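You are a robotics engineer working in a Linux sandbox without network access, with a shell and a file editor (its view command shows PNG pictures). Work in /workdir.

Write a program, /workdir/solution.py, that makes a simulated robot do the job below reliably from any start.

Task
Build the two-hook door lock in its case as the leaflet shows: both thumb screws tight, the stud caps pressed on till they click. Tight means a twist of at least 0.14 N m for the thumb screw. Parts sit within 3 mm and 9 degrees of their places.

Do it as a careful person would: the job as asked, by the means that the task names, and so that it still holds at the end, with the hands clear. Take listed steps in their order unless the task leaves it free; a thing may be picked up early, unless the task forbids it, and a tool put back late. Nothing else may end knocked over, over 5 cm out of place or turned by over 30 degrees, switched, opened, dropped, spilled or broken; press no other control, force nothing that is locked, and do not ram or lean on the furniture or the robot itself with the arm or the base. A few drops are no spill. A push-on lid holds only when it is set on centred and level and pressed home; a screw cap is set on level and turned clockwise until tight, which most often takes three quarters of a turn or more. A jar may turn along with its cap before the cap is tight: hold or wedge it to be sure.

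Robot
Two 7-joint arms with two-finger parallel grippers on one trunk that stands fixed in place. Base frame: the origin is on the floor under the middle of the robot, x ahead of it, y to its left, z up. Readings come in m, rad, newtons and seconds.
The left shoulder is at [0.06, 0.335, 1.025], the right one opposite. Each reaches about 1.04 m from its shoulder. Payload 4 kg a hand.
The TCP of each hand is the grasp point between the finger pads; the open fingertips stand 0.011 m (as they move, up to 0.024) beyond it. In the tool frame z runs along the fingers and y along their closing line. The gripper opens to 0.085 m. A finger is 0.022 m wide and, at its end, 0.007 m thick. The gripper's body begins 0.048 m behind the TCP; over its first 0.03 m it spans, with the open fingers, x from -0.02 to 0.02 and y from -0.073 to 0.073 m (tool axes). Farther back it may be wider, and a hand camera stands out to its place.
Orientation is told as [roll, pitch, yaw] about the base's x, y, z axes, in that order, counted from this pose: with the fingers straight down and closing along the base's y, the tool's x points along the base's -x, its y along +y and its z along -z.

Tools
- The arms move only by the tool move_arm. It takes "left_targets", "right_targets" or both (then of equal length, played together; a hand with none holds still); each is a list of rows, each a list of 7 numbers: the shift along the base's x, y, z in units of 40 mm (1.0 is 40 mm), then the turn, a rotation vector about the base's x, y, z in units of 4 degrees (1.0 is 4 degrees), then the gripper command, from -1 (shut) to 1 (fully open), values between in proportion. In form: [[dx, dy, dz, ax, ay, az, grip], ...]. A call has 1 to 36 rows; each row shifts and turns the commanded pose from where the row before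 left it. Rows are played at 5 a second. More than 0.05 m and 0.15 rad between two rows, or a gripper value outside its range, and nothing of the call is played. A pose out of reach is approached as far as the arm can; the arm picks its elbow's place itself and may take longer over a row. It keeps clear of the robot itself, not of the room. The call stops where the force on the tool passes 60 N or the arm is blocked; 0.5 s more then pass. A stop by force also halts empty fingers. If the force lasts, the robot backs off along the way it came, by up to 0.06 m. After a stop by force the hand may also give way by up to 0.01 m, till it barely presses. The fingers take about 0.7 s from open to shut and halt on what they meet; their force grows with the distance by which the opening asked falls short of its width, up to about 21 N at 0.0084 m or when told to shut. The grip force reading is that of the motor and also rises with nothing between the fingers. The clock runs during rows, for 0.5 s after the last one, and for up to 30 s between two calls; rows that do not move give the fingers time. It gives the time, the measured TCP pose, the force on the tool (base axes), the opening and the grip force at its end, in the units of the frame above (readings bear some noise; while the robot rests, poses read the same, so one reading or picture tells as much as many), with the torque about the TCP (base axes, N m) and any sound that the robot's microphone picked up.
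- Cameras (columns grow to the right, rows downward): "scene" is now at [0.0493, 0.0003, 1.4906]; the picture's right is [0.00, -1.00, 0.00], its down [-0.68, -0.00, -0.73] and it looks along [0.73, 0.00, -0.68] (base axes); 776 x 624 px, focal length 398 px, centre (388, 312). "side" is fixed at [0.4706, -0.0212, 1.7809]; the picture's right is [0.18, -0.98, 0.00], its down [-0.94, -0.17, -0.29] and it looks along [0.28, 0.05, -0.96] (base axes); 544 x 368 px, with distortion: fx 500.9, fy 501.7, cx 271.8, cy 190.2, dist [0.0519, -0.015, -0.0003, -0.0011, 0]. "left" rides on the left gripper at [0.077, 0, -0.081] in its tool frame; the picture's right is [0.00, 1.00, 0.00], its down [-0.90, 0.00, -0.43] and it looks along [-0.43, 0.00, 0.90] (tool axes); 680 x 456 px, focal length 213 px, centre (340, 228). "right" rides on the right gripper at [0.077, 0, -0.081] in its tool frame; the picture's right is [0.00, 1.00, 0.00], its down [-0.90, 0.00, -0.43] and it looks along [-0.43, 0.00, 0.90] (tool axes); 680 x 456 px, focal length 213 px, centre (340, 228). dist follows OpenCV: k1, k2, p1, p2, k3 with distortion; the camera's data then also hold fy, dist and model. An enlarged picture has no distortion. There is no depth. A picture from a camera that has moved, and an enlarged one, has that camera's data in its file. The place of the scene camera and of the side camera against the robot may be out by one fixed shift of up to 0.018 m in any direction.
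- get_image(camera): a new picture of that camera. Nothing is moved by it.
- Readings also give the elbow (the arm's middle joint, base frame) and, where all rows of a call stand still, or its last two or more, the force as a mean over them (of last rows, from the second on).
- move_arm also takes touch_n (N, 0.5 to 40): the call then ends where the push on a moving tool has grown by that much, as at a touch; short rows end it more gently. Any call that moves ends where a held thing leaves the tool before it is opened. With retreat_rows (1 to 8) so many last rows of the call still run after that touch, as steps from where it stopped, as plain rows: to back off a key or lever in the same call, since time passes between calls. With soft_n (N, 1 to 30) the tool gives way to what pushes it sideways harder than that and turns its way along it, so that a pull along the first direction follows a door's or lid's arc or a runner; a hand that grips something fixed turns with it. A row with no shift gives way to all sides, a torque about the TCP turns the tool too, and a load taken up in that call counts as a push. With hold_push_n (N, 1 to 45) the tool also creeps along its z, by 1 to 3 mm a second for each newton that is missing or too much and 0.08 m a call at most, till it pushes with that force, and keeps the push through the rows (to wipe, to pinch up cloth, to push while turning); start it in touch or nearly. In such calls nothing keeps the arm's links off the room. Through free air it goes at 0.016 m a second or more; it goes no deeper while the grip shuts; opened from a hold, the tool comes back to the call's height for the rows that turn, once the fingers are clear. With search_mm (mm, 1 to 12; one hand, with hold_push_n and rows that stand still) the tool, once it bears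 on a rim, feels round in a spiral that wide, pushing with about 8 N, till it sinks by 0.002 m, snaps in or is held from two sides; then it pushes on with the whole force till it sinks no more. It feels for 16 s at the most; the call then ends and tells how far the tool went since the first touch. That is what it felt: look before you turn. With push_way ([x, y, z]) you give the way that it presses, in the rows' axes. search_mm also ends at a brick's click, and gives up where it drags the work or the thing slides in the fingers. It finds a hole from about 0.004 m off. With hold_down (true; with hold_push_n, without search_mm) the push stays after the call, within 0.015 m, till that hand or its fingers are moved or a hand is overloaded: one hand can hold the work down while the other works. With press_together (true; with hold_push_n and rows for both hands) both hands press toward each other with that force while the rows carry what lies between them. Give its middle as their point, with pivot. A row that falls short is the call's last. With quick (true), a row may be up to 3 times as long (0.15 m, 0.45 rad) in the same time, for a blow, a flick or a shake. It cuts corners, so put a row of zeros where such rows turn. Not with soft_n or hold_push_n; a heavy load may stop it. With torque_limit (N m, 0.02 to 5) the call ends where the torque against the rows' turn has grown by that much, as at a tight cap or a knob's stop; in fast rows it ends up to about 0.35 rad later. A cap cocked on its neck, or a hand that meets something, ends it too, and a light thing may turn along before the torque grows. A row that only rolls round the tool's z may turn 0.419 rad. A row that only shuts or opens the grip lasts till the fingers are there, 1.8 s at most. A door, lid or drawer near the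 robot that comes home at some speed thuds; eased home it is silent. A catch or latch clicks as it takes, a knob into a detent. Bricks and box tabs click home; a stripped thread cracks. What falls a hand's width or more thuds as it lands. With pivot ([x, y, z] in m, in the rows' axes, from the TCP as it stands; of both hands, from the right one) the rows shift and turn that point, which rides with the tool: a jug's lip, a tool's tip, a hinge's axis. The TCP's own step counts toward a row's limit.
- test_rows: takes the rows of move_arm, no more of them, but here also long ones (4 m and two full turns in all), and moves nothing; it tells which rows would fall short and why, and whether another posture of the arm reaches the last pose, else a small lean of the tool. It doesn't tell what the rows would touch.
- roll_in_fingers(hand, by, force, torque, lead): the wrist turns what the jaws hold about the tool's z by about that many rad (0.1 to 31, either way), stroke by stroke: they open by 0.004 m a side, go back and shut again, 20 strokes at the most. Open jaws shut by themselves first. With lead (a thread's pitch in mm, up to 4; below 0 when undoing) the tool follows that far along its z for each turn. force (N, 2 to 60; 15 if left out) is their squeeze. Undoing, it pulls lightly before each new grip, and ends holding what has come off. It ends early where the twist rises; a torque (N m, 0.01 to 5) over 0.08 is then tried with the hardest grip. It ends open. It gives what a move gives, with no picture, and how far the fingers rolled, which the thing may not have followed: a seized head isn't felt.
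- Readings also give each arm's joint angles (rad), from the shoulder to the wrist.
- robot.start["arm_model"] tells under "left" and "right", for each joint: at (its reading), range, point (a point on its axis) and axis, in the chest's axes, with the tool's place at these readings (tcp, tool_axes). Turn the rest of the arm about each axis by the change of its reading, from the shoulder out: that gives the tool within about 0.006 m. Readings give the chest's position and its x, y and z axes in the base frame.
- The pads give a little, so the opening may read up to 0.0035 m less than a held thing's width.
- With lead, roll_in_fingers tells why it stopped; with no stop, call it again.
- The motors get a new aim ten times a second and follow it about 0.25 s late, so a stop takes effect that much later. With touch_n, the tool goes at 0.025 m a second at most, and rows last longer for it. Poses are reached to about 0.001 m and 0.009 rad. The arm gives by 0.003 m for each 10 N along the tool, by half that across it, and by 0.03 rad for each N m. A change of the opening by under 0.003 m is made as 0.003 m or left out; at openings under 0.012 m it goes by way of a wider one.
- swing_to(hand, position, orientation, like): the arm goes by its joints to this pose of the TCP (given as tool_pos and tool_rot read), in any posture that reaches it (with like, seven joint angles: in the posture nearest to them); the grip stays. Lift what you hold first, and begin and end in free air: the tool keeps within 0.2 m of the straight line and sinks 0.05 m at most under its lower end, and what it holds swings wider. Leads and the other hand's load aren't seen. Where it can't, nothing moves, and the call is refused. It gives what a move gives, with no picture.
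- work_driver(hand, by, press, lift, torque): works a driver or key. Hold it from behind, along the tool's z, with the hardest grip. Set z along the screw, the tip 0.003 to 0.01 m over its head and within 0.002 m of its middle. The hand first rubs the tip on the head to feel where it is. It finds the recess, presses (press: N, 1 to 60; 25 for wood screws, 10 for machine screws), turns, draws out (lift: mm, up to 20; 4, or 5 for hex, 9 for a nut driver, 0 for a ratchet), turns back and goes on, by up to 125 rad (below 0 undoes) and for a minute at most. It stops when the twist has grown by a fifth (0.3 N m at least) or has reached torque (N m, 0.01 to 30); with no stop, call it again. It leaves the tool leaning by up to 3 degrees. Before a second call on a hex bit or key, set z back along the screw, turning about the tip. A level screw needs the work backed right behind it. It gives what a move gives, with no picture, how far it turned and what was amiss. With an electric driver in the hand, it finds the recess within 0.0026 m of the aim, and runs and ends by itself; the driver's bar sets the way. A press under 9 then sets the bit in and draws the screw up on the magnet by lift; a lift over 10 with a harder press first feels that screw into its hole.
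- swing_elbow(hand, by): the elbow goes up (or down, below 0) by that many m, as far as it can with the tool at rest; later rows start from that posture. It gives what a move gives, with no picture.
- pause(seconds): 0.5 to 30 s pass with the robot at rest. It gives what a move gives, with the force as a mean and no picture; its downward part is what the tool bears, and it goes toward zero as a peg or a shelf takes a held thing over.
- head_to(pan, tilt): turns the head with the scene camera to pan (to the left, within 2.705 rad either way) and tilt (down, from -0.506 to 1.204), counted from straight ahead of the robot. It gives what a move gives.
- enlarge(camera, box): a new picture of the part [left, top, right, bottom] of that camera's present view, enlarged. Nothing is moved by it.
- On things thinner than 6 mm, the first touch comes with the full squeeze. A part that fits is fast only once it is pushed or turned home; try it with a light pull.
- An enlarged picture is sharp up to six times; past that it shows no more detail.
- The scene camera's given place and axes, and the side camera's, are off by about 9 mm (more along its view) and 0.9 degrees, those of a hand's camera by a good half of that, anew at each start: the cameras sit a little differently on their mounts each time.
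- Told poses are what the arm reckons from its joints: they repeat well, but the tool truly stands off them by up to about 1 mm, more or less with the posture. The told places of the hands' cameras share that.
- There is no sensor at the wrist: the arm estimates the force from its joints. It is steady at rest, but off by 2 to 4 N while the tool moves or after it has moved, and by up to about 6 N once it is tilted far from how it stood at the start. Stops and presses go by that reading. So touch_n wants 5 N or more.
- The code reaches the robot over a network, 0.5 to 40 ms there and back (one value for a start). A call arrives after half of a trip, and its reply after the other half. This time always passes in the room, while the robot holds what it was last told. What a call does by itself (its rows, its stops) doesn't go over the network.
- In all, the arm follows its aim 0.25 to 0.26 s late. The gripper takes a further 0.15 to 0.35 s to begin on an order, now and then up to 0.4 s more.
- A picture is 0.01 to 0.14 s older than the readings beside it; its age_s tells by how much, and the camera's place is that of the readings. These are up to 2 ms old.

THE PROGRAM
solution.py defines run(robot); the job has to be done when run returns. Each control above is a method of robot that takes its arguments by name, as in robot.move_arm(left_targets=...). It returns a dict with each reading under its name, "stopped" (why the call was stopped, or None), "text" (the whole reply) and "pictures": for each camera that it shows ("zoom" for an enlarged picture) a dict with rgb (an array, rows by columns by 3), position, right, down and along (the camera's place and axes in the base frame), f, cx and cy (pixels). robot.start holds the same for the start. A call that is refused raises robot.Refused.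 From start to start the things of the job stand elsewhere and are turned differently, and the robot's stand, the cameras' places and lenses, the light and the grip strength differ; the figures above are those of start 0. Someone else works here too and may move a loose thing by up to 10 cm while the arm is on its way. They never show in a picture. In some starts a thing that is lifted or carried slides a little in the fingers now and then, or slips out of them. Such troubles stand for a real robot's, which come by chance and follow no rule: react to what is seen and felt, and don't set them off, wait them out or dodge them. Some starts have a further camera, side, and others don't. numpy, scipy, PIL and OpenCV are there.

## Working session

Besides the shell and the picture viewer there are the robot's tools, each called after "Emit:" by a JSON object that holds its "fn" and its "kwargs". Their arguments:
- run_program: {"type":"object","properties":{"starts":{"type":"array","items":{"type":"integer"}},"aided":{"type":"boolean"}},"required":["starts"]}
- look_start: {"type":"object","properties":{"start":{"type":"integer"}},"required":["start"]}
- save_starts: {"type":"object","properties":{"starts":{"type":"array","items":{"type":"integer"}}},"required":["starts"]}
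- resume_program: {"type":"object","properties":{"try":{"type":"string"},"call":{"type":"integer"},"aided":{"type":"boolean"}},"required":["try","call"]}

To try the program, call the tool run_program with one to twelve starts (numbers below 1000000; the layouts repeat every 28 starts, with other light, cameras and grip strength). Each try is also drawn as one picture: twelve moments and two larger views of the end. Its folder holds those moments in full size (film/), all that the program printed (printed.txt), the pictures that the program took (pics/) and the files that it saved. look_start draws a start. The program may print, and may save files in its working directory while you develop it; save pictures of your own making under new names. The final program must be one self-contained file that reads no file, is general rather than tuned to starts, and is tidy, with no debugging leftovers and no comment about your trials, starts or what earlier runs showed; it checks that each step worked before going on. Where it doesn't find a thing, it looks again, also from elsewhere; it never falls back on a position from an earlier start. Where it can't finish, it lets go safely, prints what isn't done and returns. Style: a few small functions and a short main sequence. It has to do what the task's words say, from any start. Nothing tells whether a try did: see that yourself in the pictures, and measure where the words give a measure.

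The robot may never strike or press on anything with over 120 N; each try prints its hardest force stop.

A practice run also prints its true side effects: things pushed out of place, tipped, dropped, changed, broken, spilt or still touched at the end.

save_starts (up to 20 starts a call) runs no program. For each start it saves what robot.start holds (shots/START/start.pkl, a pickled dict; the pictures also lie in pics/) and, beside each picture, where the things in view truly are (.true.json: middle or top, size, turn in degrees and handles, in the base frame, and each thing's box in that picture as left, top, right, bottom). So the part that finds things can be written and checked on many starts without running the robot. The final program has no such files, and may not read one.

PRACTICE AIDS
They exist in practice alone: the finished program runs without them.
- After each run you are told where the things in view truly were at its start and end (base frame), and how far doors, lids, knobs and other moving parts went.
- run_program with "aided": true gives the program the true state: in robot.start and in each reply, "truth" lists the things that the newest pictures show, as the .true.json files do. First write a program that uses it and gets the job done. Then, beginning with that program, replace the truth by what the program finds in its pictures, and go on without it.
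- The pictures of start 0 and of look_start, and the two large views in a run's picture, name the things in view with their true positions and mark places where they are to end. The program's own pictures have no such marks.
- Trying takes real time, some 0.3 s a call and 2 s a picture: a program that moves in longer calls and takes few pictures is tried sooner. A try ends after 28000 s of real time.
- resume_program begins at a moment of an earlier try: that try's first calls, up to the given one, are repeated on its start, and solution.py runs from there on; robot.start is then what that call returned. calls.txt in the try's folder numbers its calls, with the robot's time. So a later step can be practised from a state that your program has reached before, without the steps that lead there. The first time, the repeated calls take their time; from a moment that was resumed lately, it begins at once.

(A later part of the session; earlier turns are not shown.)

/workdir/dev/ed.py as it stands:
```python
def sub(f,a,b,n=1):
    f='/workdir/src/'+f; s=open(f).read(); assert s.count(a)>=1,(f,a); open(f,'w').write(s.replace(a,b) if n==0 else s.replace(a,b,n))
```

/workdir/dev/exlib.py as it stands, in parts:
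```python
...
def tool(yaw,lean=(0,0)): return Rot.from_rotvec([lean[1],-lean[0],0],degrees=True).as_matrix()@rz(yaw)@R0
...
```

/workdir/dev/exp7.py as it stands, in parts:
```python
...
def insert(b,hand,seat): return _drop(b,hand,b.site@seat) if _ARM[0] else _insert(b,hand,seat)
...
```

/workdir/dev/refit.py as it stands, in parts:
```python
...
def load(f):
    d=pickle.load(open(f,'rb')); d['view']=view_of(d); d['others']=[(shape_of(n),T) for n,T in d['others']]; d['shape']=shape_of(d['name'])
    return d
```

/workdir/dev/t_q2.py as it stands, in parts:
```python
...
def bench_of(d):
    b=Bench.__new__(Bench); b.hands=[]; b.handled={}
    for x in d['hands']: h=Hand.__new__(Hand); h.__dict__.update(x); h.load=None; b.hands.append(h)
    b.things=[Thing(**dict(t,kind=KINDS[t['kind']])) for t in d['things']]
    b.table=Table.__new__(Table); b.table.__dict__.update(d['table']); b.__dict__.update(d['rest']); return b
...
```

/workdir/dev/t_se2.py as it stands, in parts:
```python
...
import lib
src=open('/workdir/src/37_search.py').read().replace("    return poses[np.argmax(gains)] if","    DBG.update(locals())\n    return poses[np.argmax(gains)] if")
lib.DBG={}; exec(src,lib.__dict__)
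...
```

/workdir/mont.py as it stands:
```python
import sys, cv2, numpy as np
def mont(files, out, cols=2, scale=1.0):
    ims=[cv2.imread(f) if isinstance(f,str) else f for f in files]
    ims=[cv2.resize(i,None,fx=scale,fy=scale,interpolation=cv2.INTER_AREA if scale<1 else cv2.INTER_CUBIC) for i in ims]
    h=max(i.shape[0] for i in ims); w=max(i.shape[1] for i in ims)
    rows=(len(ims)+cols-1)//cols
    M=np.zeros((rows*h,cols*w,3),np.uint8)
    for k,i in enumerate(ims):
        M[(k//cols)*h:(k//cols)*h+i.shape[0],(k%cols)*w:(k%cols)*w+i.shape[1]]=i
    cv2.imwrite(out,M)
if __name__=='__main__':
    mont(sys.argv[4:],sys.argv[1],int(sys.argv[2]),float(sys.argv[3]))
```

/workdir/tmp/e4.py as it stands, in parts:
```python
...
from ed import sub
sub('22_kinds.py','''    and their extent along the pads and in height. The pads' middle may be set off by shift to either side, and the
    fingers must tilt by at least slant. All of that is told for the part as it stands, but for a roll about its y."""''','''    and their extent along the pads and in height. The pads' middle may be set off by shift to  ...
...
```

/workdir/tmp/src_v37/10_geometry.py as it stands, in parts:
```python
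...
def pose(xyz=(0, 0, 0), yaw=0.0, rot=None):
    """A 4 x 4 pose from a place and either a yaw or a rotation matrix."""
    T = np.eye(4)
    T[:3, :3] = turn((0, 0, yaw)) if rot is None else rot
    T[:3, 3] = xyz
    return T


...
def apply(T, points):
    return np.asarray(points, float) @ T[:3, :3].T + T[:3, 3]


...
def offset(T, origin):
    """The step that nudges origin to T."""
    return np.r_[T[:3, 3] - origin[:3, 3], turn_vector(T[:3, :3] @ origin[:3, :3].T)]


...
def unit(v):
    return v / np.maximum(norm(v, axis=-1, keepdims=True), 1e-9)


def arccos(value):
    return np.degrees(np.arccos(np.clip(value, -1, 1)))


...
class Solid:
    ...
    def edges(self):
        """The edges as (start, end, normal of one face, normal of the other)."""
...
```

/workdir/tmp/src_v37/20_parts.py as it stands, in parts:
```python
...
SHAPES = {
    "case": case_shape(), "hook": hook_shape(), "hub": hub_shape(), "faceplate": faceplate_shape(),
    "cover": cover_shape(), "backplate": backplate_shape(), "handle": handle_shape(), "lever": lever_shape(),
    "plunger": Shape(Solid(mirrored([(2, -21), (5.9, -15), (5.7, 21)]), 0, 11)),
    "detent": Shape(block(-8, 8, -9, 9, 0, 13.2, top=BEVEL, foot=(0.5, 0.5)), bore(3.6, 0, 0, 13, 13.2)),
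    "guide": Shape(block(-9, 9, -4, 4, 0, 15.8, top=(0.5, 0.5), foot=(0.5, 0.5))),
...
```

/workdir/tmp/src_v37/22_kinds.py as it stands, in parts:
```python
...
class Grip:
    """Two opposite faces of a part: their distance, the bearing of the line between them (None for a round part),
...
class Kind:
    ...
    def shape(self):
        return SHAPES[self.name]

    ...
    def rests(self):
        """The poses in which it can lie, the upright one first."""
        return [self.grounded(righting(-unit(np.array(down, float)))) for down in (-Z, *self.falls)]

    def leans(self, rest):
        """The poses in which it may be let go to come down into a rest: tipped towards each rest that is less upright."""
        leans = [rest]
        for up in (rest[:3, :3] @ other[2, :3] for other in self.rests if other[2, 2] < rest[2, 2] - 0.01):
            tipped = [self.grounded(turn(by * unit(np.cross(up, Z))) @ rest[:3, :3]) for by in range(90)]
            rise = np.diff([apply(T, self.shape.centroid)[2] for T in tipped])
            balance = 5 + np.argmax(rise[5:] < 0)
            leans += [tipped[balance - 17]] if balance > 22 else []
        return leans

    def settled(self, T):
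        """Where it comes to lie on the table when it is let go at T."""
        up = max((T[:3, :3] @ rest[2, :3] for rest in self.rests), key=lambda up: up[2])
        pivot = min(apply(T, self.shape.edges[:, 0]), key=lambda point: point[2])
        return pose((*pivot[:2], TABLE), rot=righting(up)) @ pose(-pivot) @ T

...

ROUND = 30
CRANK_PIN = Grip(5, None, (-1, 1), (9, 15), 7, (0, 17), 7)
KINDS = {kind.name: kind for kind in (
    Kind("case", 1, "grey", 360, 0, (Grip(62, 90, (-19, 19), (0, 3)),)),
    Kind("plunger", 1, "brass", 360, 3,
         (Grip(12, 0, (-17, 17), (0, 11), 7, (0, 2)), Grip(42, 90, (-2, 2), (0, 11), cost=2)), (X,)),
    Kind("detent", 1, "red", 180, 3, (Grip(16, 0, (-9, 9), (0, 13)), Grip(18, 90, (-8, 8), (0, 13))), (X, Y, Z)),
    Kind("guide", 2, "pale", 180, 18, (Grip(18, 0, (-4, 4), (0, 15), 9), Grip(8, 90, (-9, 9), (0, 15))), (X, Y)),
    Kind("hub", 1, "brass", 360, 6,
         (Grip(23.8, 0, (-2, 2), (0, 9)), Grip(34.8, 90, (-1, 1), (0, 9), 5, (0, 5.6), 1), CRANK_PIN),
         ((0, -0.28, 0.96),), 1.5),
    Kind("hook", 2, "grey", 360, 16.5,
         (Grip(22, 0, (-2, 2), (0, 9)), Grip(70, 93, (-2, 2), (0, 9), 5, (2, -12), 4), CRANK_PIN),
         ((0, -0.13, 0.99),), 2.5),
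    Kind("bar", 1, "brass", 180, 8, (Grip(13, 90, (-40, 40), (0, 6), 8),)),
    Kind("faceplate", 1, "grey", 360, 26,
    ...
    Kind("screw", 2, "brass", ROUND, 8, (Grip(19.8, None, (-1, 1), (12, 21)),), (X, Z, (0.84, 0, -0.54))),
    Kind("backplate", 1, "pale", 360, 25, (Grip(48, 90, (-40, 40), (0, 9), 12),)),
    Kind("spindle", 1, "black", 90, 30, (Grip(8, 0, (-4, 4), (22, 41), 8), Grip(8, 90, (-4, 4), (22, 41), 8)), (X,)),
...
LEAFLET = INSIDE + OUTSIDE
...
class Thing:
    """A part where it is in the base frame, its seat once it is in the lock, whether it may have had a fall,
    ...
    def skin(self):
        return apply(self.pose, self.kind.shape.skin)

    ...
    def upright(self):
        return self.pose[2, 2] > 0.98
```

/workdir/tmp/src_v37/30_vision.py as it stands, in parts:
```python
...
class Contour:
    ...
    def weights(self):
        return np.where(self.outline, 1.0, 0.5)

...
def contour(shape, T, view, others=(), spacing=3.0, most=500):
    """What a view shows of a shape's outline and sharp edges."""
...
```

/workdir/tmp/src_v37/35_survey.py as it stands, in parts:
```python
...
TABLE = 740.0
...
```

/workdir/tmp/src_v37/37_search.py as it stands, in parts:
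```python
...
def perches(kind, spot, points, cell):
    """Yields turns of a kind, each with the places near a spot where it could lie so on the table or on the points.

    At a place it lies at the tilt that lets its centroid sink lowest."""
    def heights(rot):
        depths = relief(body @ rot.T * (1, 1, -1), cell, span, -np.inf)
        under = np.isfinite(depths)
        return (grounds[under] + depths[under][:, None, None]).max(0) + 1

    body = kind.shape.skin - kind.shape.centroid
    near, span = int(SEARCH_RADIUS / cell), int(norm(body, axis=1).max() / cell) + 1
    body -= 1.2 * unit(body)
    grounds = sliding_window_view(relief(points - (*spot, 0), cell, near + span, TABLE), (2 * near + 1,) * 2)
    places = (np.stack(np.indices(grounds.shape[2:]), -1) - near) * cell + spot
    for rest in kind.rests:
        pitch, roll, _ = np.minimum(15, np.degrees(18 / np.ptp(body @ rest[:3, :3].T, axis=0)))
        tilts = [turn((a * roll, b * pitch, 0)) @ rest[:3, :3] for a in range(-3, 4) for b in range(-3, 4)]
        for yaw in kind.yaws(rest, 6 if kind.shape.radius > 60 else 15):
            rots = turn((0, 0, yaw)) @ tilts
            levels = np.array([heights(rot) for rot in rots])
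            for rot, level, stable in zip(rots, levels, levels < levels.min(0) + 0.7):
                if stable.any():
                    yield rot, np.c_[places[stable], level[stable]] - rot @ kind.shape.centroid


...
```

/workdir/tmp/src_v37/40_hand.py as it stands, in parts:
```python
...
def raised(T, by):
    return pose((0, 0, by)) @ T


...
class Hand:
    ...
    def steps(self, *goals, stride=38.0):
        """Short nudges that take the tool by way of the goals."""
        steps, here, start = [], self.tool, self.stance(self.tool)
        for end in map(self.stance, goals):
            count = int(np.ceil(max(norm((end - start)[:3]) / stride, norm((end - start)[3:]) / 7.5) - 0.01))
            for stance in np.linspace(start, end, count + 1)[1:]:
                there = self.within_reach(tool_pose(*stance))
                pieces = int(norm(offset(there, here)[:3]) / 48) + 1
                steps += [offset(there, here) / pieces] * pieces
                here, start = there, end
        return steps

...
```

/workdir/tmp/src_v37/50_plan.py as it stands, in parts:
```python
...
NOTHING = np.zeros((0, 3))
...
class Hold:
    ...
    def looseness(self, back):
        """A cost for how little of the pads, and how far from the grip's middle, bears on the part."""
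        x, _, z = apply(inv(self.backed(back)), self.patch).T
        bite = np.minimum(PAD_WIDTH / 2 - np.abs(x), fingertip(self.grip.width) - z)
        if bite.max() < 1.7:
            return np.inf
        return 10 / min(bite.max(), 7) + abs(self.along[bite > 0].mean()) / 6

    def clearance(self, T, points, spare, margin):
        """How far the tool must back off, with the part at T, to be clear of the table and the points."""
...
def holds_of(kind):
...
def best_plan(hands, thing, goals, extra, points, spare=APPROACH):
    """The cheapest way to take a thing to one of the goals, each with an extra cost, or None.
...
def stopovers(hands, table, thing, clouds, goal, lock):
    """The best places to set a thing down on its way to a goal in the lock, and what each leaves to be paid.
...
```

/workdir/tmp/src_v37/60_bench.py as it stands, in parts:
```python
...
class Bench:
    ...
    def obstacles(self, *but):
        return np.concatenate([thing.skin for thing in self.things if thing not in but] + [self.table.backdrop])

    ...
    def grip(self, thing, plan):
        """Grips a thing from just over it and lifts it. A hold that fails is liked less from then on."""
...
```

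```bash
cd /workdir; python mont.py tmp/m.png 3 0.75 runs/029_start90/o0{13,14,21,23,29,58}.jpg; sed -n '/^def best_draw/,$p' src/30_vision.py
```

```text
def best_draw(contours, T, spread, z, extent):
    """Of many poses within an extent of z, the one whose edges meet most of the pictures', and how closely they lie."""
    draws, score, gaps = extent * DRAWS, 0, []
    for c in contours:
        moves = c.pose_slopes(T) @ spread @ draws.T
        reach = int(np.clip(np.percentile(np.abs(moves[:, -200:]), 98), 4, 90))
        gaps.append(max(1.0, reach / 12))
        strength = c.edges(reach)[1]
        bell = -(np.arange(-round(2 * gaps[-1]), round(2 * gaps[-1]) + 1) / gaps[-1]) ** 2 / 6
        ridge = np.pad(ndimage.grey_dilation(strength, structure=bell[None]).clip(0), ((0, 0), (1, 1)))
        cells = np.clip(np.round(moves).astype(int) + reach + 1, 0, 2 * reach + 2)
        score = score + c.weights @ np.take_along_axis(ridge, cells, 1)
    score = score / sum(c.weights.sum() for c in contours) - 0.004 * np.sum((z + draws) ** 2, 1)
    return z + draws[np.argmax(score)], max(gaps)


def pulled(contours, T, spread, z, blur):
    """One least-squares step of z towards the edges within about blur pixels, and the share of edges so found."""
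    A, b, found = np.eye(6), -z, 0
    for c in contours:
        where, strength = c.edges(int(3 * blur) + 1)
        near = strength * np.exp(-where ** 2 / (2 * blur ** 2))
        total = near.sum(1)
        slopes = c.pose_slopes(T) @ spread
        weighted = slopes.T * c.weights * total / (total + 0.15) / (3 * blur) ** 2
        A, b = A + weighted @ slopes, b + weighted @ (np.sum(near * where, 1) / (total + 1e-9))
        found += c.weights @ near.max(1)
    return z + np.linalg.solve(A, b), found / sum(c.weights.sum() for c in contours)


def fit(shape, guess, spread, views, others=()):
    """The pose, some likely nudges (the columns of spread) from the guess, that lays a shape on the views' edges."""
    z, support, blur = np.zeros(6), 0.0, 1.0
    finest = max(1.0, 0.15 * views[0].scale(apply(guess, shape.middle)))
    for extent in (1.0, 0.35, 0, 0, 0, 0, 0):
        T = nudge(guess, spread @ z)
        contours = [c for c in (contour(shape, T, view, others) for view in views) if len(c.points) > 11]
        if not contours:
            return Fit(guess, 0.0)
        if extent:
            z, blur = best_draw(contours, T, spread, z, extent)
            blur *= 2
        else:
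            z, support = pulled(contours, T, spread, z, max(blur, finest))
            blur *= 0.6
    support *= min(1.0, 1.2 - 2 * np.mean([c.bareness() for c in contours]))
    return Fit(nudge(guess, spread @ z), support, sum(c.spacing * c.weights.sum() for c in contours))
```

View /workdir/tmp/m.png

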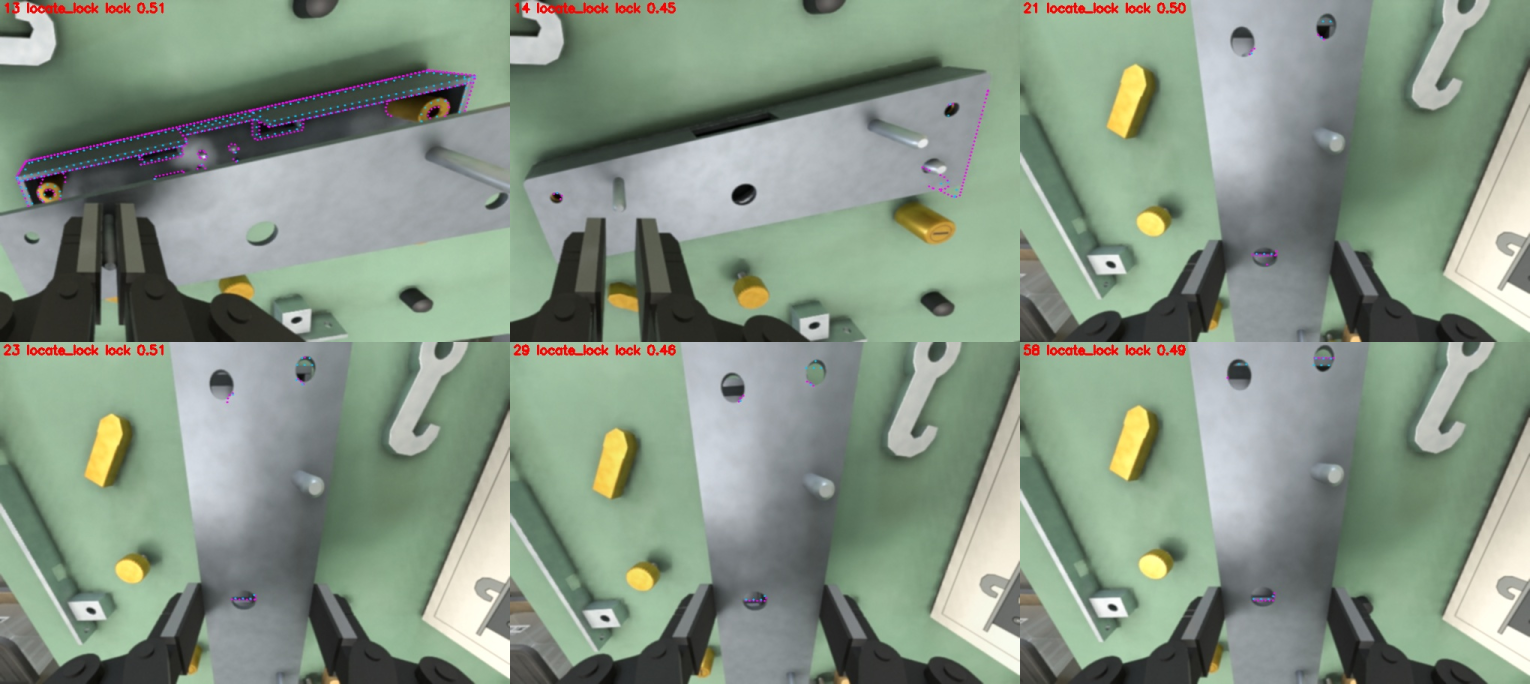

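```bash
cd /workdir; sed -n '/^class Scan/,$p' src/35_survey.py; grep -n "class Fit" -A14 src/30_vision.py; cat > dev/t_len.py <<'EOF'
import sys; sys.path.insert(0,'/workdir/dev')
from refit import *
for run in sys.argv[1:]:
    out=[]
    for f in sorted(glob.glob(f'runs/{run}/f*.pkl')):
        d=pickle.load(open(f,'rb'))
        if d['who']=='locate_lock' and any(n=='cover' for n,T in d['others']):
            d=load(f); c=contour(d['shape'],d['found'],d['view'],d['others']); out.append(round(c.spacing*c.weights.sum()))
    print(run,out)
EOF
python dev/t_len.py 029_start90 029_start91 029_start89 028_start{56,58,59,61,67,69,71,74,76,82,83}
```

```text
class Scan:
    """A view of the table, split into its green, the stuff on it that is yet to be named, and the rest."""

    def __init__(self, view):
        self.view, self.tones = view, tones(view.smooth)
        self.scale = view.scale(view.cast(view.centre, TABLE))
        self.green = greenness(view.smooth) > 0.5
        hand = np.zeros(self.green.shape, np.uint8)
        for box in view.boxes:
            corners = view.project(apply(view.tool, list(itertools.product(*box.T))))
            cv2.fillConvexPoly(hand, cv2.convexHull(corners.astype(np.int32)), 1)
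        wide = 2 * int(55 * self.scale) + 1
        rest = np.pad(~self.green, wide, constant_values=True).astype(np.uint8)
        beyond = cv2.morphologyEx(rest, cv2.MORPH_OPEN, np.ones((wide, wide), np.uint8))[wide:-wide, wide:-wide]
        self.stuff = ~self.green & ~grown(hand | beyond, 3)

    def shown(self, shape, T):
        """The share of a body that is in view."""
        return self.view.shows(apply(T, shape.skin[::len(shape.skin) // 40 + 1])).mean()

    def account_for(self, thing):
        mask, corner = self.view.silhouette(*thing.body, margin=8)
        self.stuff &= window(grown(mask, int(2 * self.scale)).astype(np.uint8), -corner, self.view.size) == 0

    def blobs(self, table):
        """The patches of stuff as (area in square mm, box, centre), largest first; with a map, those on the table."""
        solid = cv2.morphologyEx(self.stuff.astype(np.uint8), cv2.MORPH_OPEN, np.ones((3, 3), np.uint8))
        _, _, stats, centres = cv2.connectedComponentsWithStats(grown(solid, 2).astype(np.uint8))
        blobs = [(s[4] / self.view.scale(self.view.cast(c, TABLE)) ** 2, s[:4], c) for s, c in zip(stats[1:], centres[1:])]
        blobs = [b for b in blobs if b[0] > 110 and (not table or table.bears(self.view.cast(b[2], TABLE)))]
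        return sorted(blobs, key=lambda b: -b[0])

    def evidence(self, kind, corner, size):
        """In a window: 1 for stuff of the kind's colour, down to -1 for the table."""
        stuff, suits, green = (window(mask.view(np.uint8), corner, size).astype(np.float32)
                               for mask in (self.stuff, self.tones[kind.tone], self.green))
        return stuff * (1.2 * suits - 0.2) - green

    def contrast(self, kind, T):
        mask, corner = self.view.silhouette(kind.shape, T, margin=8)
        evidence, weights = self.evidence(kind, corner, mask.shape[::-1]), stencil(mask, int(2 * self.scale) + 1)
        return np.sum(evidence * weights) / (0.3 + 0.7 * np.abs(weights)[evidence != 0].sum())

    def match(self, kind, rest, box, centre):
        """The contrast and pose at which a kind, resting in one way, best covers a blob."""
        shape, view = kind.shape, self.view
        middle = apply(rest, shape.middle)
        spot = view.cast(centre, TABLE + middle[2])
        radius = shape.radius * view.scale(spot)
        zoom = min(1.0, (14 + shape.radius / 6) / radius)
        pad = int(max(radius, 2 * radius - box[2:].max())) + 12
        corner = box[:2] - pad
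        evidence = self.evidence(kind, corner, box[2:] + 2 * pad)
        evidence = cv2.resize(evidence, None, fx=zoom, fy=zoom, interpolation=cv2.INTER_AREA)
        best = (-1, None)
        for yaw in kind.yaws(rest, 5 if shape.radius > 60 else 15):
            T = pose(spot, yaw) @ pose(-middle) @ rest
            mask, at = view.silhouette(shape, T, margin=3, zoom=zoom)
            if np.all(np.less_equal(mask.shape, evidence.shape)):
                _, score, _, found = cv2.minMaxLoc(cv2.matchTemplate(evidence, stencil(mask, 2), cv2.TM_CCORR))
                if score > best[0]:
                    moved = view.cast(centre + corner + (found - at + 0.5) / zoom - 0.5, spot[2])
                    best = (score, pose(moved - spot) @ T)
        return best


def likeness(kind, guess, scans, others):
    """How well the scans that show it bear out a kind near a guessed pose, and the pose that the best of them gives."""
    shape, results = kind.shape, []
    racked, middle = kind.name in RACKED, apply(guess, shape.middle)
    spread = freedom(guess, (2.5, 2.5, 3 * racked), (3 * racked, 3 * racked, 2.5 if shape.radius > 60 else 7), pose(middle))
    for scan in scans:
        shown = scan.shown(shape, guess)
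        if shown > 0.5:
            found = fit(shape, guess, spread, [scan.view], others)
            results.append((shown ** 4, (found.support + scan.contrast(kind, found.pose)) / 2, found.pose))
    if not results:
        return Fit(guess, 0.0)
    weights, scores, poses = zip(*results)
    return Fit(poses[np.argmax(np.multiply(weights, scores))], np.average(scores, weights=weights))


def variants(kind, T, view):
    """The poses that look much like T in a view: turned end for end, and lower down for what may be off its rack."""
    middle = apply(T, kind.shape.middle)
    places = [view.cast(view.project(middle), middle[2] - drop) for drop in ((0, 8) if kind.name in RACKED else (0,))]
    return [pose(place, yaw) @ pose(-middle) @ T for place in places for yaw in (0, 180) if yaw in kind.yaws(T, 180)]


def name_blob(blob, scan, scans, options, others, crowd):
    """Fits of the (kind, rest) options that a blob may be, or be a part of where it is up to crowd times their size."""
    area, box, centre = blob
    spot, matches, fits = scan.view.cast(centre, TABLE), [], {}
    for kind, rest in options:
        rest = pose((0, 0, 9 if kind.name in RACKED else 0)) @ rest
        size = grown(scan.view.silhouette(kind.shape, pose(spot) @ rest, 2)[0], 2).sum() / scan.view.scale(spot) ** 2
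        low, high = (0.45 / crowd ** 2, 12) if kind.shape.radius > 60 else (0.45, 1.7 * crowd)
        if low < area / size < high:
            matches.append((*scan.match(kind, rest, box, centre), kind))
    least = max([0.3 if crowd == 1 else 0.2] + [score - 0.2 for score, _, _ in matches])
    for score, T, kind in matches:
        for guess in variants(kind, T, scan.view) if score > least else ():
            fits[kind] = best_fit([likeness(kind, guess, scans, others), fits.get(kind, Fit(guess, 0.0))])
    return fits


def find_things(scans, wanted, known, table):
    """The things that the scans show besides the known ones; wanted lists the kind of each that there should be.

    Where some are known already, the others may have had a fall."""
    sightings, things = [], list(known)

    def note(fits):
        kind = max(fits, key=lambda kind: fits[kind].support)
        sightings.append(fits)
        things.append(Thing(kind, fits[kind].pose))
        return things[-1]

    def account_for(thing, spindle=KINDS["spindle"]):
        seen = [thing]
        if thing.kind.name == "stand" and spindle in wanted:
            found = best_fit(likeness(spindle, thing.pose @ pose((x, 0, 4)), scans, [thing.body]) for x in STAND_HOLES)
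            seen += [note({spindle: found})] if found.support > 0.4 else []
        for scan, thing in itertools.product(scans, seen):
            scan.account_for(thing)

    for thing in known:
        account_for(thing)
    for least, crowd in ((0.66, 1), (0.58, 1), (0.5, 4), (0.4, 4)):
        sure = [thing.kind for thing in things[len(known):]]
        options = [(kind, rest) for kind in dict.fromkeys(wanted) if sure.count(kind) < wanted.count(kind)
                   for rest in kind.rests[:None if known else 1]]
        for scan in scans:
            for blob in scan.blobs(table):
                x, y, width, height = blob[1]
                if scan.stuff[y:y + height, x:x + width].sum() > 0.4 * blob[0] * scan.scale ** 2:
                    fits = name_blob(blob, scan, scans, options, [t.body for t in things if t.kind.name in RACKED], crowd)
                    if fits and best_fit(fits.values()).support > least:
                        account_for(note(fits))
    scores = np.array([[fits[kind].support if kind in fits else 0 for kind in wanted] for fits in sightings])
    pairs = zip(*linear_sum_assignment(scores.reshape(len(sightings), len(wanted)), maximize=True))
    return [Thing(wanted[k], sightings[i][wanted[k]].pose, fallen=bool(known)) for i, k in pairs if scores[i, k] > 0.35]


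def still_there(thing, scans, things):
    """Whether the scans show a thing where it was, or can't tell."""
    others = [other.body for other in things if other is not thing and other.kind.name in RACKED + ("stand",)]
    found = likeness(thing.kind, thing.pose, scans, others)
    in_place = found.support > 0.55 and norm(apply(found.pose, thing.kind.shape.middle) - thing.middle) < 5
    return in_place or all(scan.shown(*thing.body) < 0.7 for scan in scans)


class Table:
    """A map of the table's top, and points on its backdrop: the leaflet that leans there and the wall beyond."""
    CELL, CORNER, SIZE = 4.0, np.array([380.0, -760.0]), (170, 380)

    def __init__(self, scans, things, earlier):
        cells = np.stack(np.indices(self.SIZE), -1).reshape(-1, 2) * self.CELL + self.CORNER
        points = np.c_[cells, np.full(len(cells), TABLE)]
        top = self.covered([thing.skin for thing in things]) | (earlier.top if earlier else False)
        for scan in scans:
            pixels = scan.view.project(points).reshape(*self.SIZE, 2).astype(np.float32)
            top |= cv2.remap(scan.green.astype(np.uint8), pixels, None, cv2.INTER_NEAREST) > 0
        patches = ndimage.label(ndimage.binary_opening(ndimage.binary_closing(top, iterations=2), iterations=3))[0]
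        self.top = ndimage.binary_fill_holes(patches == np.bincount(patches[patches > 0]).argmax())
        columns = np.flatnonzero(self.top.any(0))[6:-6:2]
        edge = np.c_[self.SIZE[0] - self.top[::-1, columns].argmax(0), columns] * self.CELL + self.CORNER
        edge[edge[:, 0] > edge[:, 0].max() - 25, 0] += 30
        self.backdrop = np.concatenate([np.c_[edge + (0.2 * z + depth, 0), np.full(len(edge), TABLE + z)]
                                        for z in range(0, 300, 12) for depth in (0, 35, 70)])

    def half_width(self, sign):
        """How far out the table reaches on one side of the robot."""
        return np.max(sign * (np.flatnonzero(self.top.any(0)) * self.CELL + self.CORNER[1]))

    def bears(self, point):
        """Whether a point is over the top, well inside its edge."""
        return self.gaps([])[self.cells(point)] > 8

    def cells(self, points):
        index = np.clip(np.round((points[..., :2] - self.CORNER) / self.CELL).astype(int), 0, np.array(self.SIZE) - 1)
        return index[..., 0], index[..., 1]

    def covered(self, clouds):
        grid = np.zeros(self.SIZE, bool)
        for points in clouds:
            grid[self.cells(points)] = True
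        return grid

    def gaps(self, clouds, edge=True):
        """How far each cell is from the clouds of points and, unless told not, from the table's edge."""
        return self.CELL * ndimage.distance_transform_edt((self.top | (not edge)) & ~self.covered(clouds))

    def room(self, clouds, poses, points, edge=True):
        """The least gap that the points leave at each of many poses."""
        gaps = self.gaps(clouds, edge)
        return batched(lambda some: gaps[self.cells(placed(some, points))].min(1), poses, 300)
154:class Fit:
155-    """A pose, the share of the shape's edges that the pictures bear out there, and those edges' length in pixels."""
156-    pose: np.ndarray
157-    support: float
158-    length: float = 0.0
159-
160-    @property
161-    def evidence(self):
162-        return (self.support - CHANCE_SUPPORT) * self.length
163-
164-
165-def best_fit(fits):
166-    return max(fits, key=lambda found: found.support)
167-
168-
029_start90 [3173, 293, 97, 102, 105, 94, 97, 96, 91, 90, 105, 89, 103, 109, 93, 85, 89, 101, 107, 658]
029_start91 [95, 891]
029_start89 [165, 1263]
028_start56 [1524, 2734]
028_start58 [350, 1093]
028_start59 [292, 1601]
028_start61 [242, 1030]
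028_start67 [253, 1014]
028_start69 [378, 1601]
028_start71 [280, 1591]
028_start74 [263, 1467]
028_start76 [418, 990]
028_start82 [428, 1001]
028_start83 [247, 1404]
```

```bash
cd /workdir; grep -n "def righting" -A8 src/10_geometry.py; grep -n "^class Assembly" -A25 src/10_geometry.py; cat dev/ed.py; cat > tmp/e1.py <<'EOF'
import sys; sys.path.insert(0,'/workdir/dev')
from ed import sub
sub('22_kinds.py','leans += [tipped[balance - 17]] if balance > 22 else []','leans += [tipped[min(balance - 17, 43)]] if balance > 22 else []')
sub('22_kinds.py','''ROUND = 30
''','''def flat_grip(thickness, length, width, y=0.0):
    """The grip on the two faces of a flat part, for when it stands on its edge."""
    return Grip(thickness, 0, (y - length / 2, y + length / 2), (-width / 2, width / 2), 6, (-thickness / 2, 0), 3, 90)


ROUND = 30
''')
EOF
python - <<'EOF'
import sys; sys.path.insert(0,'/workdir/dev')
from lib import *
from scipy.spatial import ConvexHull
for name in 'hub hook bar backplate faceplate cover lever'.split():
    s=SHAPES[name]; P=s.edges[:,0]; H=ConvexHull(P); c=s.centroid
    # capture share by steepest descent over directions
    rng=np.random.default_rng(0); D=unit(rng.normal(size=(1500,3))); V=P[H.vertices]-c
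    for it in range(900):
        v=V[np.argmax(D@V.T,1)]; g=v-(v*D).sum(1,keepdims=True)*D; D=unit(D-unit(g+1e-9)*(.01 if it<600 else .002))
    out=[]
    while len(D):
        m=D@D[0]>.995; out.append((m.sum(),unit(D[m].mean(0)).round(2).tolist())); D=D[~m]
    print(name,c.round(1),[(round(n/15),d) for n,d in sorted(out)[::-1] if n>10])
EOF
```

```text
54:def righting(up):
55-    """The least turn that makes a direction point straight up."""
56-    return turn(arccos(up[2]) * (unit(np.cross(up, Z)) if norm(up[:2]) > 1e-6 else X))
57-
58-
59-def batched(function, items, size):
60-    """A function's values for many items, worked out a few at a time to spare memory."""
61-    return np.concatenate([function(items[k:k + size]).astype(np.float32) for k in range(0, len(items) or 1, size)])
62-
200:class Assembly(Shape):
201-    """Several (shape, pose) pairs taken as one body."""
202-
203-    def __init__(self, bodies):
204-        self.bodies = bodies
205-        self.measure(np.concatenate([shape.edges @ T[:3, :3].T + np.outer((1, 1, 0, 0), T[:3, 3]) for shape, T in bodies]))
206-        self.skin = np.concatenate([apply(T, shape.skin) for shape, T in bodies])
207-
208-    def draw(self, mask, T, project):
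209-        for shape, place in self.bodies:
210-            shape.draw(mask, T @ place, project)
211-
212-    def hides(self, points, eye):
213-        return np.any([shape.hides(apply(inv(T), points), apply(inv(T), eye)) for shape, T in self.bodies], 0)
def sub(f,a,b,n=1):
    f='/workdir/src/'+f; s=open(f).read(); assert s.count(a)>=1,(f,a); open(f,'w').write(s.replace(a,b) if n==0 else s.replace(a,b,n))
hub [0.  4.7 4.8] [(32, [-0.0, -0.0, -1.0]), (27, [0.0, -0.28, 0.96]), (15, [-0.93, 0.37, 0.0]), (14, [0.93, 0.37, 0.0]), (5, [-0.83, 0.33, 0.46]), (4, [0.83, 0.33, 0.46]), (1, [0.32, -0.95, 0.0]), (1, [-0.0, -1.0, 0.0])]
hook [  2.4 -15.1   4.6] [(37, [-0.0, -0.0, -1.0]), (26, [-0.01, -0.13, 0.99]), (13, [-0.99, -0.14, -0.0]), (10, [0.96, 0.28, -0.0]), (6, [-0.19, -0.12, 0.97]), (5, [0.81, 0.23, 0.53]), (1, [-0.09, -0.13, 0.99]), (1, [-0.35, -0.11, 0.93])]
bar [0. 0. 3.] [(19, [-0.0, -0.0, 1.0]), (19, [0.0, -0.0, -1.0]), (8, [-0.0, 1.0, -0.0]), (7, [0.0, -1.0, 0.01]), (2, [-0.0, 0.65, -0.76]), (2, [-0.0, -0.3, 0.95]), (2, [-0.0, -0.85, 0.52]), (2, [0.0, 0.87, -0.49]), (2, [0.0, -0.56, 0.83]), (2, [0.0, -0.81, -0.59]), (2, [0.0, 0.97, -0.23]), (2, [-0.0, 0.97, 0.23]), (2, [-0.0, 0.32, -0.95]), (2, [-0.0, 0.21, 0.98]), (2, [-0.0, -0.97, 0.23]), (2, [-0.0, -0.28, -0.96]), (1, [0.0, 0.88, 0.48]), (1, [0.0, 0.52, 0.85]), (1, [0.0, -0.49, -0.87]), (1, [0.0, -0.71, 0.71]), (1, [0.0, -0.92, -0.4]), (1, [0.0, -0.97, -0.25]), (1, [-0.0, 0.36, 0.93]), (1, [0.0, -0.68, -0.74]), (1, [0.0, 0.54, -0.84]), (1, [-0.0, 0.65, 0.76]), (1, [-0.0, 0.46, -0.89]), (1, [-0.0, -0.16, 0.99]), (1, [-0.0, -0.46, 0.89]), (1, [-0.0, -0.92, 0.39]), (1, [0.0, 0.79, 0.61]), (1, [-0.0, 0.15, -0.99]), (1, [0.0, -0.15, -0.99])]
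backplate [1.3 0.4 4.5] [(42, [-0.0, 0.0, 1.0]), (41, [-0.0, 0.0, -1.0]), (5, [-0.0, 1.0, -0.0]), (4, [0.0, -1.0, -0.0]), (1, [0.0, 0.55, -0.83])]
faceplate [  0.7 -12.2   8.1] [(21, [-0.0, 0.0, -1.0]), (18, [0.0, 0.23, 0.97]), (14, [0.0, -1.0, 0.0]), (8, [-0.0, 1.0, -0.0]), (4, [0.0, 0.1, 0.99]), (2, [0.0, -0.13, -0.99]), (2, [-0.0, -0.49, 0.87]), (2, [-0.0, -0.96, -0.29]), (2, [0.0, -0.66, 0.75]), (2, [0.0, -0.41, -0.91]), (2, [-0.0, -0.06, 1.0]), (2, [-0.0, -0.61, -0.8]), (2, [0.0, -0.88, 0.48]), (1, [0.0, -0.77, -0.64]), (1, [-0.0, -0.95, 0.3]), (1, [0.0, -0.19, 0.98]), (1, [-0.0, -0.8, 0.59]), (1, [0.0, 0.7, 0.71]), (1, [-0.0, 0.71, -0.7]), (1, [0.0, 0.53, 0.85]), (1, [0.0, -0.9, -0.43]), (1, [-0.0, -0.99, -0.15]), (1, [-0.0, 0.91, 0.42]), (1, [0.0, 0.51, -0.86]), (1, [-0.0, -0.34, 0.94]), (1, [-0.0, -0.99, 0.16]), (1, [-0.0, 0.33, -0.94])]
cover [0.  0.7 2. ] [(40, [0.0, 0.0, -1.0]), (35, [0.0, -0.5, 0.86]), (11, [0.0, 0.92, 0.4]), (2, [0.0, -1.0, -0.0]), (2, [-0.0, 1.0, -0.01]), (1, [-0.0, 0.44, -0.9]), (1, [-0.0, -0.19, -0.98])]
lever [10.9 -0.   8.2] [(28, [0.16, 0.99, -0.0]), (27, [0.16, -0.99, -0.0]), (21, [0.0, 0.0, 1.0]), (19, [0.0, 0.0, -1.0]), (2, [1.0, -0.0, 0.0]), (1, [0.11, 0.69, 0.72])]
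```

```bash
cd /workdir; cat > tmp/e1.py <<'EOF'
import sys; sys.path.insert(0,'/workdir/dev')
from ed import sub
sub('22_kinds.py','leans += [tipped[balance - 17]] if balance > 22 else []','leans += [tipped[min(balance - 17, 43)]] if balance > 22 else []')
sub('22_kinds.py','''ROUND = 30
''','''def flat_grip(thickness, span, y=0.0):
    """The grip on the two faces of a flat part, for when it stands on its edge."""
    return Grip(thickness, 0, (-span, span), (-6, 6), 6, (-thickness / 2, y), 3, 90)


ROUND = 30
''')
sub('22_kinds.py','''5, (0, 5.6), 1), CRANK_PIN),
         ((0, -0.28, 0.96),), 1.5),''','''5, (0, 5.6), 1), CRANK_PIN, flat_grip(9, 9)),
         ((0, -0.28, 0.96), (0.93, 0.37, 0), (-0.93, 0.37, 0), -Y), 1.5),''')
sub('22_kinds.py','''5, (2, -12), 4), CRANK_PIN),
         ((0, -0.13, 0.99),), 2.5),''','''5, (2, -12), 4), CRANK_PIN, flat_grip(9, 9, -15)),
         ((0, -0.13, 0.99), (0.96, 0.28, 0), (-0.99, -0.14, 0)), 2.5),''')
sub('22_kinds.py','(Grip(13, 90, (-40, 40), (0, 6), 8),)),','(Grip(13, 90, (-40, 40), (0, 6), 8), flat_grip(6, 6)), (Y,)),')
sub('22_kinds.py','(Grip(48, 90, (-40, 40), (0, 9), 12),)),','(Grip(48, 90, (-40, 40), (0, 9), 12), flat_grip(9, 23)), (Y, -Y)),')
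EOF
python tmp/e1.py; ./build.sh; cat dev/lib.py | head; cat > dev/t_right.py <<'EOF'
import sys; sys.path.insert(0,'/workdir/dev')
from t_q2 import *
d=pickle.load(open('runs/029_start87/q042.pkl','rb'))
for name in sys.argv[1:]:
  kind=KINDS[name]
  for r,rest in list(enumerate(kind.rests))[1:]:
    for xy,yaw in (((560,330),20),((700,-20),140)):
        b=bench_of(d['state']); b.things=[t for t in b.things if t.kind is not kind or t.seat is not None]
        T=pose((*xy,TABLE),yaw)@rest; t=Thing(kind,T,fallen=True)
        b.things=[o for o in b.things if o.seat is not None and xy[0]<600 or cdist(o.skin[::5,:2],t.skin[::5,:2]).min()>25 or o.seat is not None]+[t]
        goal=b.site@pose(next(s for n,*s in LEAFLET if n==name)); out=[]; t0=time.time()
        for _ in range(4):
            if t.upright: break
            spots,extra=b.stopovers(t,goal); p=best_plan(b.hands,t,spots,extra,b.obstacles(t))
            if not p: out.append('none'); break
            t.pose=kind.settled(spots[p.goal]); out.append(f'{p.hand.side[0]} w{p.hold.grip.width} c{p.cost:.0f} tilt{arccos(-(spots[p.goal]@p.tool)[2,2]):.0f} lean{arccos(spots[p.goal][2,2]):.0f}->{(-t.pose[2,:3]).round(1)}')
        print(name,(-rest[2,:3]).round(1),xy,out,f'{time.time()-t0:.0f}s',flush=True)
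EOF
(timeout 280 python dev/t_right.py hub backplate > tmp/r1.txt 2>&1 &  timeout 280 python dev/t_right.py hook bar > tmp/r2.txt 2>&1; wait); cat tmp/r1.txt tmp/r2.txt
```

```text
import sys,glob,pickle,json,time,os
sys.path.insert(0,'/workdir')
for f in sorted(glob.glob('/workdir/src/*.py')): exec(compile(open(f).read(),f,'exec'))
from mont import mont
np.set_printoptions(suppress=True,linewidth=200,precision=2)
def told(p): return pose(np.array(p['position'])*1e3,rot=np.array([p['right'],p['down'],p['along']]).T)
def draw(v,items,im=None,r=12,others=()):
    im=v.rgb[:,:,::-1].clip(0,255).astype(np.uint8).copy() if im is None else im
    for shape,T in items:
        c=contour(shape,T,v,others,spacing=4,most=900)
hub [ 0.  -0.3  1. ] (560, 330) ['l w23.8 c22 tilt50 lean90->[-0. -1. -0.]', 'l w23.8 c7 tilt27 lean43->[ 0. -0. -1.]'] 5s
hub [ 0.  -0.3  1. ] (700, -20) ['r w23.8 c33 tilt6 lean164->[ 0.  -0.3  1. ]', 'r w23.8 c22 tilt40 lean90->[-0. -1. -0.]', 'r w23.8 c7 tilt37 lean43->[-0. -0. -1.]'] 7s
hub [ 0.9  0.4 -0. ] (560, 330) ['l w9 c11 tilt47 lean43->[ 0.  0. -1.]'] 2s
hub [ 0.9  0.4 -0. ] (700, -20) ['r w9 c13 tilt47 lean43->[ 0.  0. -1.]'] 2s
hub [-0.9  0.4 -0. ] (560, 330) ['l w9 c11 tilt47 lean43->[-0. -0. -1.]'] 2s
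hub [-0.9  0.4 -0. ] (700, -20) ['r w9 c13 tilt47 lean43->[-0.  0. -1.]'] 3s
hub [-0. -1. -0.] (560, 330) ['l w23.8 c7 tilt27 lean43->[-0.  0. -1.]'] 2s
hub [-0. -1. -0.] (700, -20) ['r w23.8 c11 tilt57 lean43->[-0. -0. -1.]'] 2s
backplate [ 0.  1. -0.] (560, 330) ['l w9 c14 tilt48 lean43->[ 0.  0. -1.]'] 1s
backplate [ 0.  1. -0.] (700, -20) ['r w9 c15 tilt48 lean43->[-0.  0. -1.]'] 1s
backplate [-0. -1. -0.] (560, 330) ['l w9 c13 tilt48 lean43->[ 0. -0. -1.]'] 1s
backplate [-0. -1. -0.] (700, -20) ['r w9 c15 tilt50 lean43->[-0. -0. -1.]'] 1s
hook [ 0.  -0.1  1. ] (560, 330) ['none'] 3s
hook [ 0.  -0.1  1. ] (700, -20) ['none'] 2s
hook [ 1.   0.3 -0. ] (560, 330) ['none'] 2s
hook [ 1.   0.3 -0. ] (700, -20) ['none'] 2s
hook [-1.  -0.1  0. ] (560, 330) ['none'] 2s
hook [-1.  -0.1  0. ] (700, -20) ['none'] 2s
bar [ 0.  1. -0.] (560, 330) ['none'] 0s
bar [ 0.  1. -0.] (700, -20) ['none'] 0s
```

```bash
cd /workdir; cat > tmp/e2.py <<'EOF'
import sys; sys.path.insert(0,'/workdir/dev')
from ed import sub
sub('22_kinds.py','''        """The poses in which it may be let go to come down into a rest: tipped towards each rest that is less upright."""''',
'''        """The poses in which it may be let go to come down into a rest: tipped towards each rest that is less upright.

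        A flat part may also drop a little, which leaves room for a finger under it."""''')
sub('22_kinds.py','''leans += [tipped[min(balance - 17, 43)]] if balance > 22 else []''','''if balance > 22:
                leans.append(tipped[balance - 17] if balance < 58 else raised(tipped[43], 8))''')
sub('37_search.py','''            for rot, level, stable in zip(rots, levels, levels < levels.min(0) + 0.7):
''','''            steady = levels < levels.min(0) + 0.7
            steady[len(tilts) // 2] = True
            for rot, level, stable in zip(rots, levels, steady):
''')
sub('37_search.py','At a place it lies at the tilt that lets its centroid sink lowest.','At a place it lies level, or at the tilt that lets its centroid sink lowest.')
sub('40_hand.py','''                pieces = int(norm(offset(there, here)[:3]) / 48) + 1
''','''                pieces = int(np.max(norm(offset(there, here).reshape(2, 3), axis=1) / (48, 8.4))) + 1
''')
EOF
python tmp/e2.py; sed -i 's/for xy,yaw in .*/for xy,yaw in (((560,330),20),((600,-330),140)):/' dev/t_right.py; (timeout 280 python dev/t_right.py hub bar > tmp/r1.txt 2>&1 &  timeout 280 python dev/t_right.py hook faceplate handle lever > tmp/r2.txt 2>&1; wait); cat tmp/r1.txt tmp/r2.txt; python - <<'EOF'
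import sys; sys.path.insert(0,'/workdir/dev')
from lib import *
for k in KINDS.values(): print(k.name,[[(round(arccos(T[2,:3]@r[2,:3])),round(apply(T,k.shape.edges[:,0])[:,2].min())) for T in k.leans(r)[1:]] for r in k.rests])
EOF
```

```text
hub [ 0.  -0.3  1. ] (560, 330) ['l w23.8 c22 tilt50 lean90->[-0. -1. -0.]', 'l w23.8 c7 tilt27 lean43->[ 0. -0. -1.]'] 6s
hub [ 0.  -0.3  1. ] (600, -330) ['r w23.8 c22 tilt40 lean90->[-0. -1. -0.]', 'r w23.8 c7 tilt27 lean43->[ 0. -0. -1.]'] 5s
hub [ 0.9  0.4 -0. ] (560, 330) ['l w9 c11 tilt47 lean43->[ 0.  0. -1.]'] 3s
hub [ 0.9  0.4 -0. ] (600, -330) ['r w9 c11 tilt47 lean43->[-0. -0. -1.]'] 3s
hub [-0.9  0.4 -0. ] (560, 330) ['l w9 c11 tilt47 lean43->[-0.  0. -1.]'] 3s
hub [-0.9  0.4 -0. ] (600, -330) ['r w9 c11 tilt47 lean43->[-0.  0. -1.]'] 3s
hub [-0. -1. -0.] (560, 330) ['l w23.8 c7 tilt27 lean43->[-0. -0. -1.]'] 2s
hub [-0. -1. -0.] (600, -330) ['r w23.8 c7 tilt27 lean43->[ 0. -0. -1.]'] 2s
bar [ 0.  1. -0.] (560, 330) ['l w6 c10 tilt47 lean43->[ 0.  0. -1.]'] 0s
bar [ 0.  1. -0.] (600, -330) ['r w6 c11 tilt47 lean43->[-0.  0. -1.]'] 0s
hook [ 0.  -0.1  1. ] (560, 330) ['none'] 3s
hook [ 0.  -0.1  1. ] (600, -330) ['none'] 2s
hook [ 1.   0.3 -0. ] (560, 330) ['none'] 2s
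hook [ 1.   0.3 -0. ] (600, -330) ['none'] 2s
hook [-1.  -0.1  0. ] (560, 330) ['none'] 2s
hook [-1.  -0.1  0. ] (600, -330) ['none'] 2s
faceplate [-0. -1. -0.] (560, 330) ['l w20 c23 tilt33 lean27->[-0.  0. -1.]'] 1s
faceplate [-0. -1. -0.] (600, -330) ['r w20 c26 tilt23 lean27->[-0.  0. -1.]'] 1s
handle [0.  1.  0.1] (560, 330) ['l w12.3 c25 tilt60 lean0->[-0. -0. -1.]'] 0s
handle [0.  1.  0.1] (600, -330) ['r w12.3 c59 tilt27 lean93->[-0.   1.   0.1]', 'r w12.3 c23 tilt60 lean0->[-0. -0. -1.]'] 1s
lever [ 0.2 -1.   0. ] (560, 330) ['l w40.5 c12 tilt34 lean26->[ 0. -0. -1.]'] 3s
lever [ 0.2 -1.   0. ] (600, -330) ['r w40.5 c12 tilt34 lean26->[ 0. -0. -1.]'] 3s
lever [0.2 1.  0. ] (560, 330) ['l w40.5 c13 tilt54 lean26->[-0. -0. -1.]'] 3s
lever [0.2 1.  0. ] (600, -330) ['r w40.5 c13 tilt44 lean26->[ 0.  0. -1.]'] 3s
lever [-0. -0.  1.] (560, 330) ['l w40.5 c27 tilt35 lean116->[ 0.2 -1.   0. ]', 'l w40.5 c12 tilt34 lean26->[ 0. -0. -1.]'] 6s
lever [-0. -0.  1.] (600, -330) ['r w40.5 c28 tilt25 lean116->[ 0.2 -1.   0. ]', 'r w40.5 c12 tilt34 lean26->[ 0. -0. -1.]'] 6s
case [[]]
plunger [[(30, 0)], []]
detent [[(36, 0), (40, 0)], [(22, 0)], [(19, 0)], []]
guide [[(33, 0), (7, 0)], [], []]
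hub [[(43, 8), (43, 8), (43, 8), (43, 8)], [], [(10, 0)], [(10, 0)], []]
hook [[(43, 8), (43, 8), (43, 8)], [], [(9, 0)], [(14, 0)]]
bar [[(43, 8)], []]
faceplate [[(27, 0)], []]
cover [[]]
screw [[], [(13, 0)], [], []]
backplate [[(43, 8), (43, 8)], [], []]
spindle [[], []]
lever [[(26, 0), (26, 0)], [(26, 0)], [(26, 0)], []]
cylinder [[(18, 0)], [(38, 0)], []]
handle [[], []]
cap [[(33, 0)], [(13, 0)], []]
rack [[]]
stand [[]]
```

```bash
cd /workdir; python - <<'EOF'
import sys; sys.path.insert(0,'/workdir/dev')
from lib import *
k=KINDS['hook']; H=holds_of(k)
import collections
print(collections.Counter(h.grip.width for h in H))
P=pose((600,300,TABLE))
for name,T in [('rest%d'%i,r) for i,r in enumerate(k.rests)]+[('lean%d'%i,r) for i,r in enumerate(k.leans(k.rests[0])[1:])]:
    ok=collections.defaultdict(list)
    for h in H:
        c=h.clearance(P@T,NOTHING,7,1.5)
        if h.looseness(c)<np.inf: ok[h.grip.width].append(h.tool[:3,2].round(1).tolist())
    print(name,(-T[2,:3]).round(2),{w:(len(v),v[0],v[-1]) for w,v in ok.items()})
print(k.shape.low,k.shape.high)
EOF
```

```text
Counter({5: 384, 70: 360, 22: 246, 9: 236})
rest0 [-0. -0. -1.] {22: (74, [0.0, -0.5, -0.9], [-0.0, -0.5, -0.9]), 70: (74, [0.5, 0.0, -0.9], [0.5, 0.0, -0.9]), 5: (368, [0.0, -0.5, -0.9], [0.1, 0.2, -1.0])}
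rest1 [ 0.   -0.13  0.99] {22: (99, [0.0, -0.0, 1.0], [-0.0, -0.2, 1.0]), 70: (65, [0.0, 0.0, 1.0], [0.2, 0.0, 1.0])}
rest2 [ 0.96  0.28 -0.  ] {70: (44, [1.0, 0.1, 0.2], [1.0, 0.1, 0.2]), 9: (102, [1.0, -0.0, 0.0], [1.0, -0.2, 0.0])}
rest3 [-0.99 -0.14  0.  ] {70: (88, [-0.9, -0.0, -0.5], [-0.8, -0.0, -0.6]), 5: (1, [-0.4, -0.3, -0.9], [-0.4, -0.3, -0.9]), 9: (98, [-0.8, -0.6, -0.0], [-0.6, -0.8, 0.0])}
lean0 [-0.   -0.68 -0.73] {22: (83, [0.0, -0.9, -0.5], [-0.0, -0.9, -0.5]), 70: (74, [0.5, 0.0, -0.9], [0.3, 0.0, -0.9]), 5: (362, [0.0, -0.5, -0.9], [0.1, 0.2, -1.0]), 9: (16, [-0.5, -0.9, -0.0], [-0.6, -0.8, 0.0])}
lean1 [ 0.65  0.19 -0.73] {22: (74, [0.0, -0.3, -0.9], [-0.0, -0.3, -0.9]), 70: (102, [1.0, 0.1, -0.2], [1.0, 0.1, 0.2]), 5: (281, [0.0, -0.3, -0.9], [0.1, 0.2, -1.0]), 9: (66, [1.0, -0.0, 0.0], [1.0, -0.2, 0.0])}
lean2 [-0.68 -0.1  -0.73] {22: (69, [0.0, -0.6, -0.8], [-0.0, -0.6, -0.8]), 70: (105, [-0.2, -0.0, -1.0], [0.3, 0.0, -0.9]), 5: (292, [0.0, -0.5, -0.9], [0.1, 0.2, -1.0]), 9: (50, [-0.9, -0.5, -0.0], [-0.9, -0.5, -0.0])}
[-11. -47.   0.] [21. 23. 17.]
```

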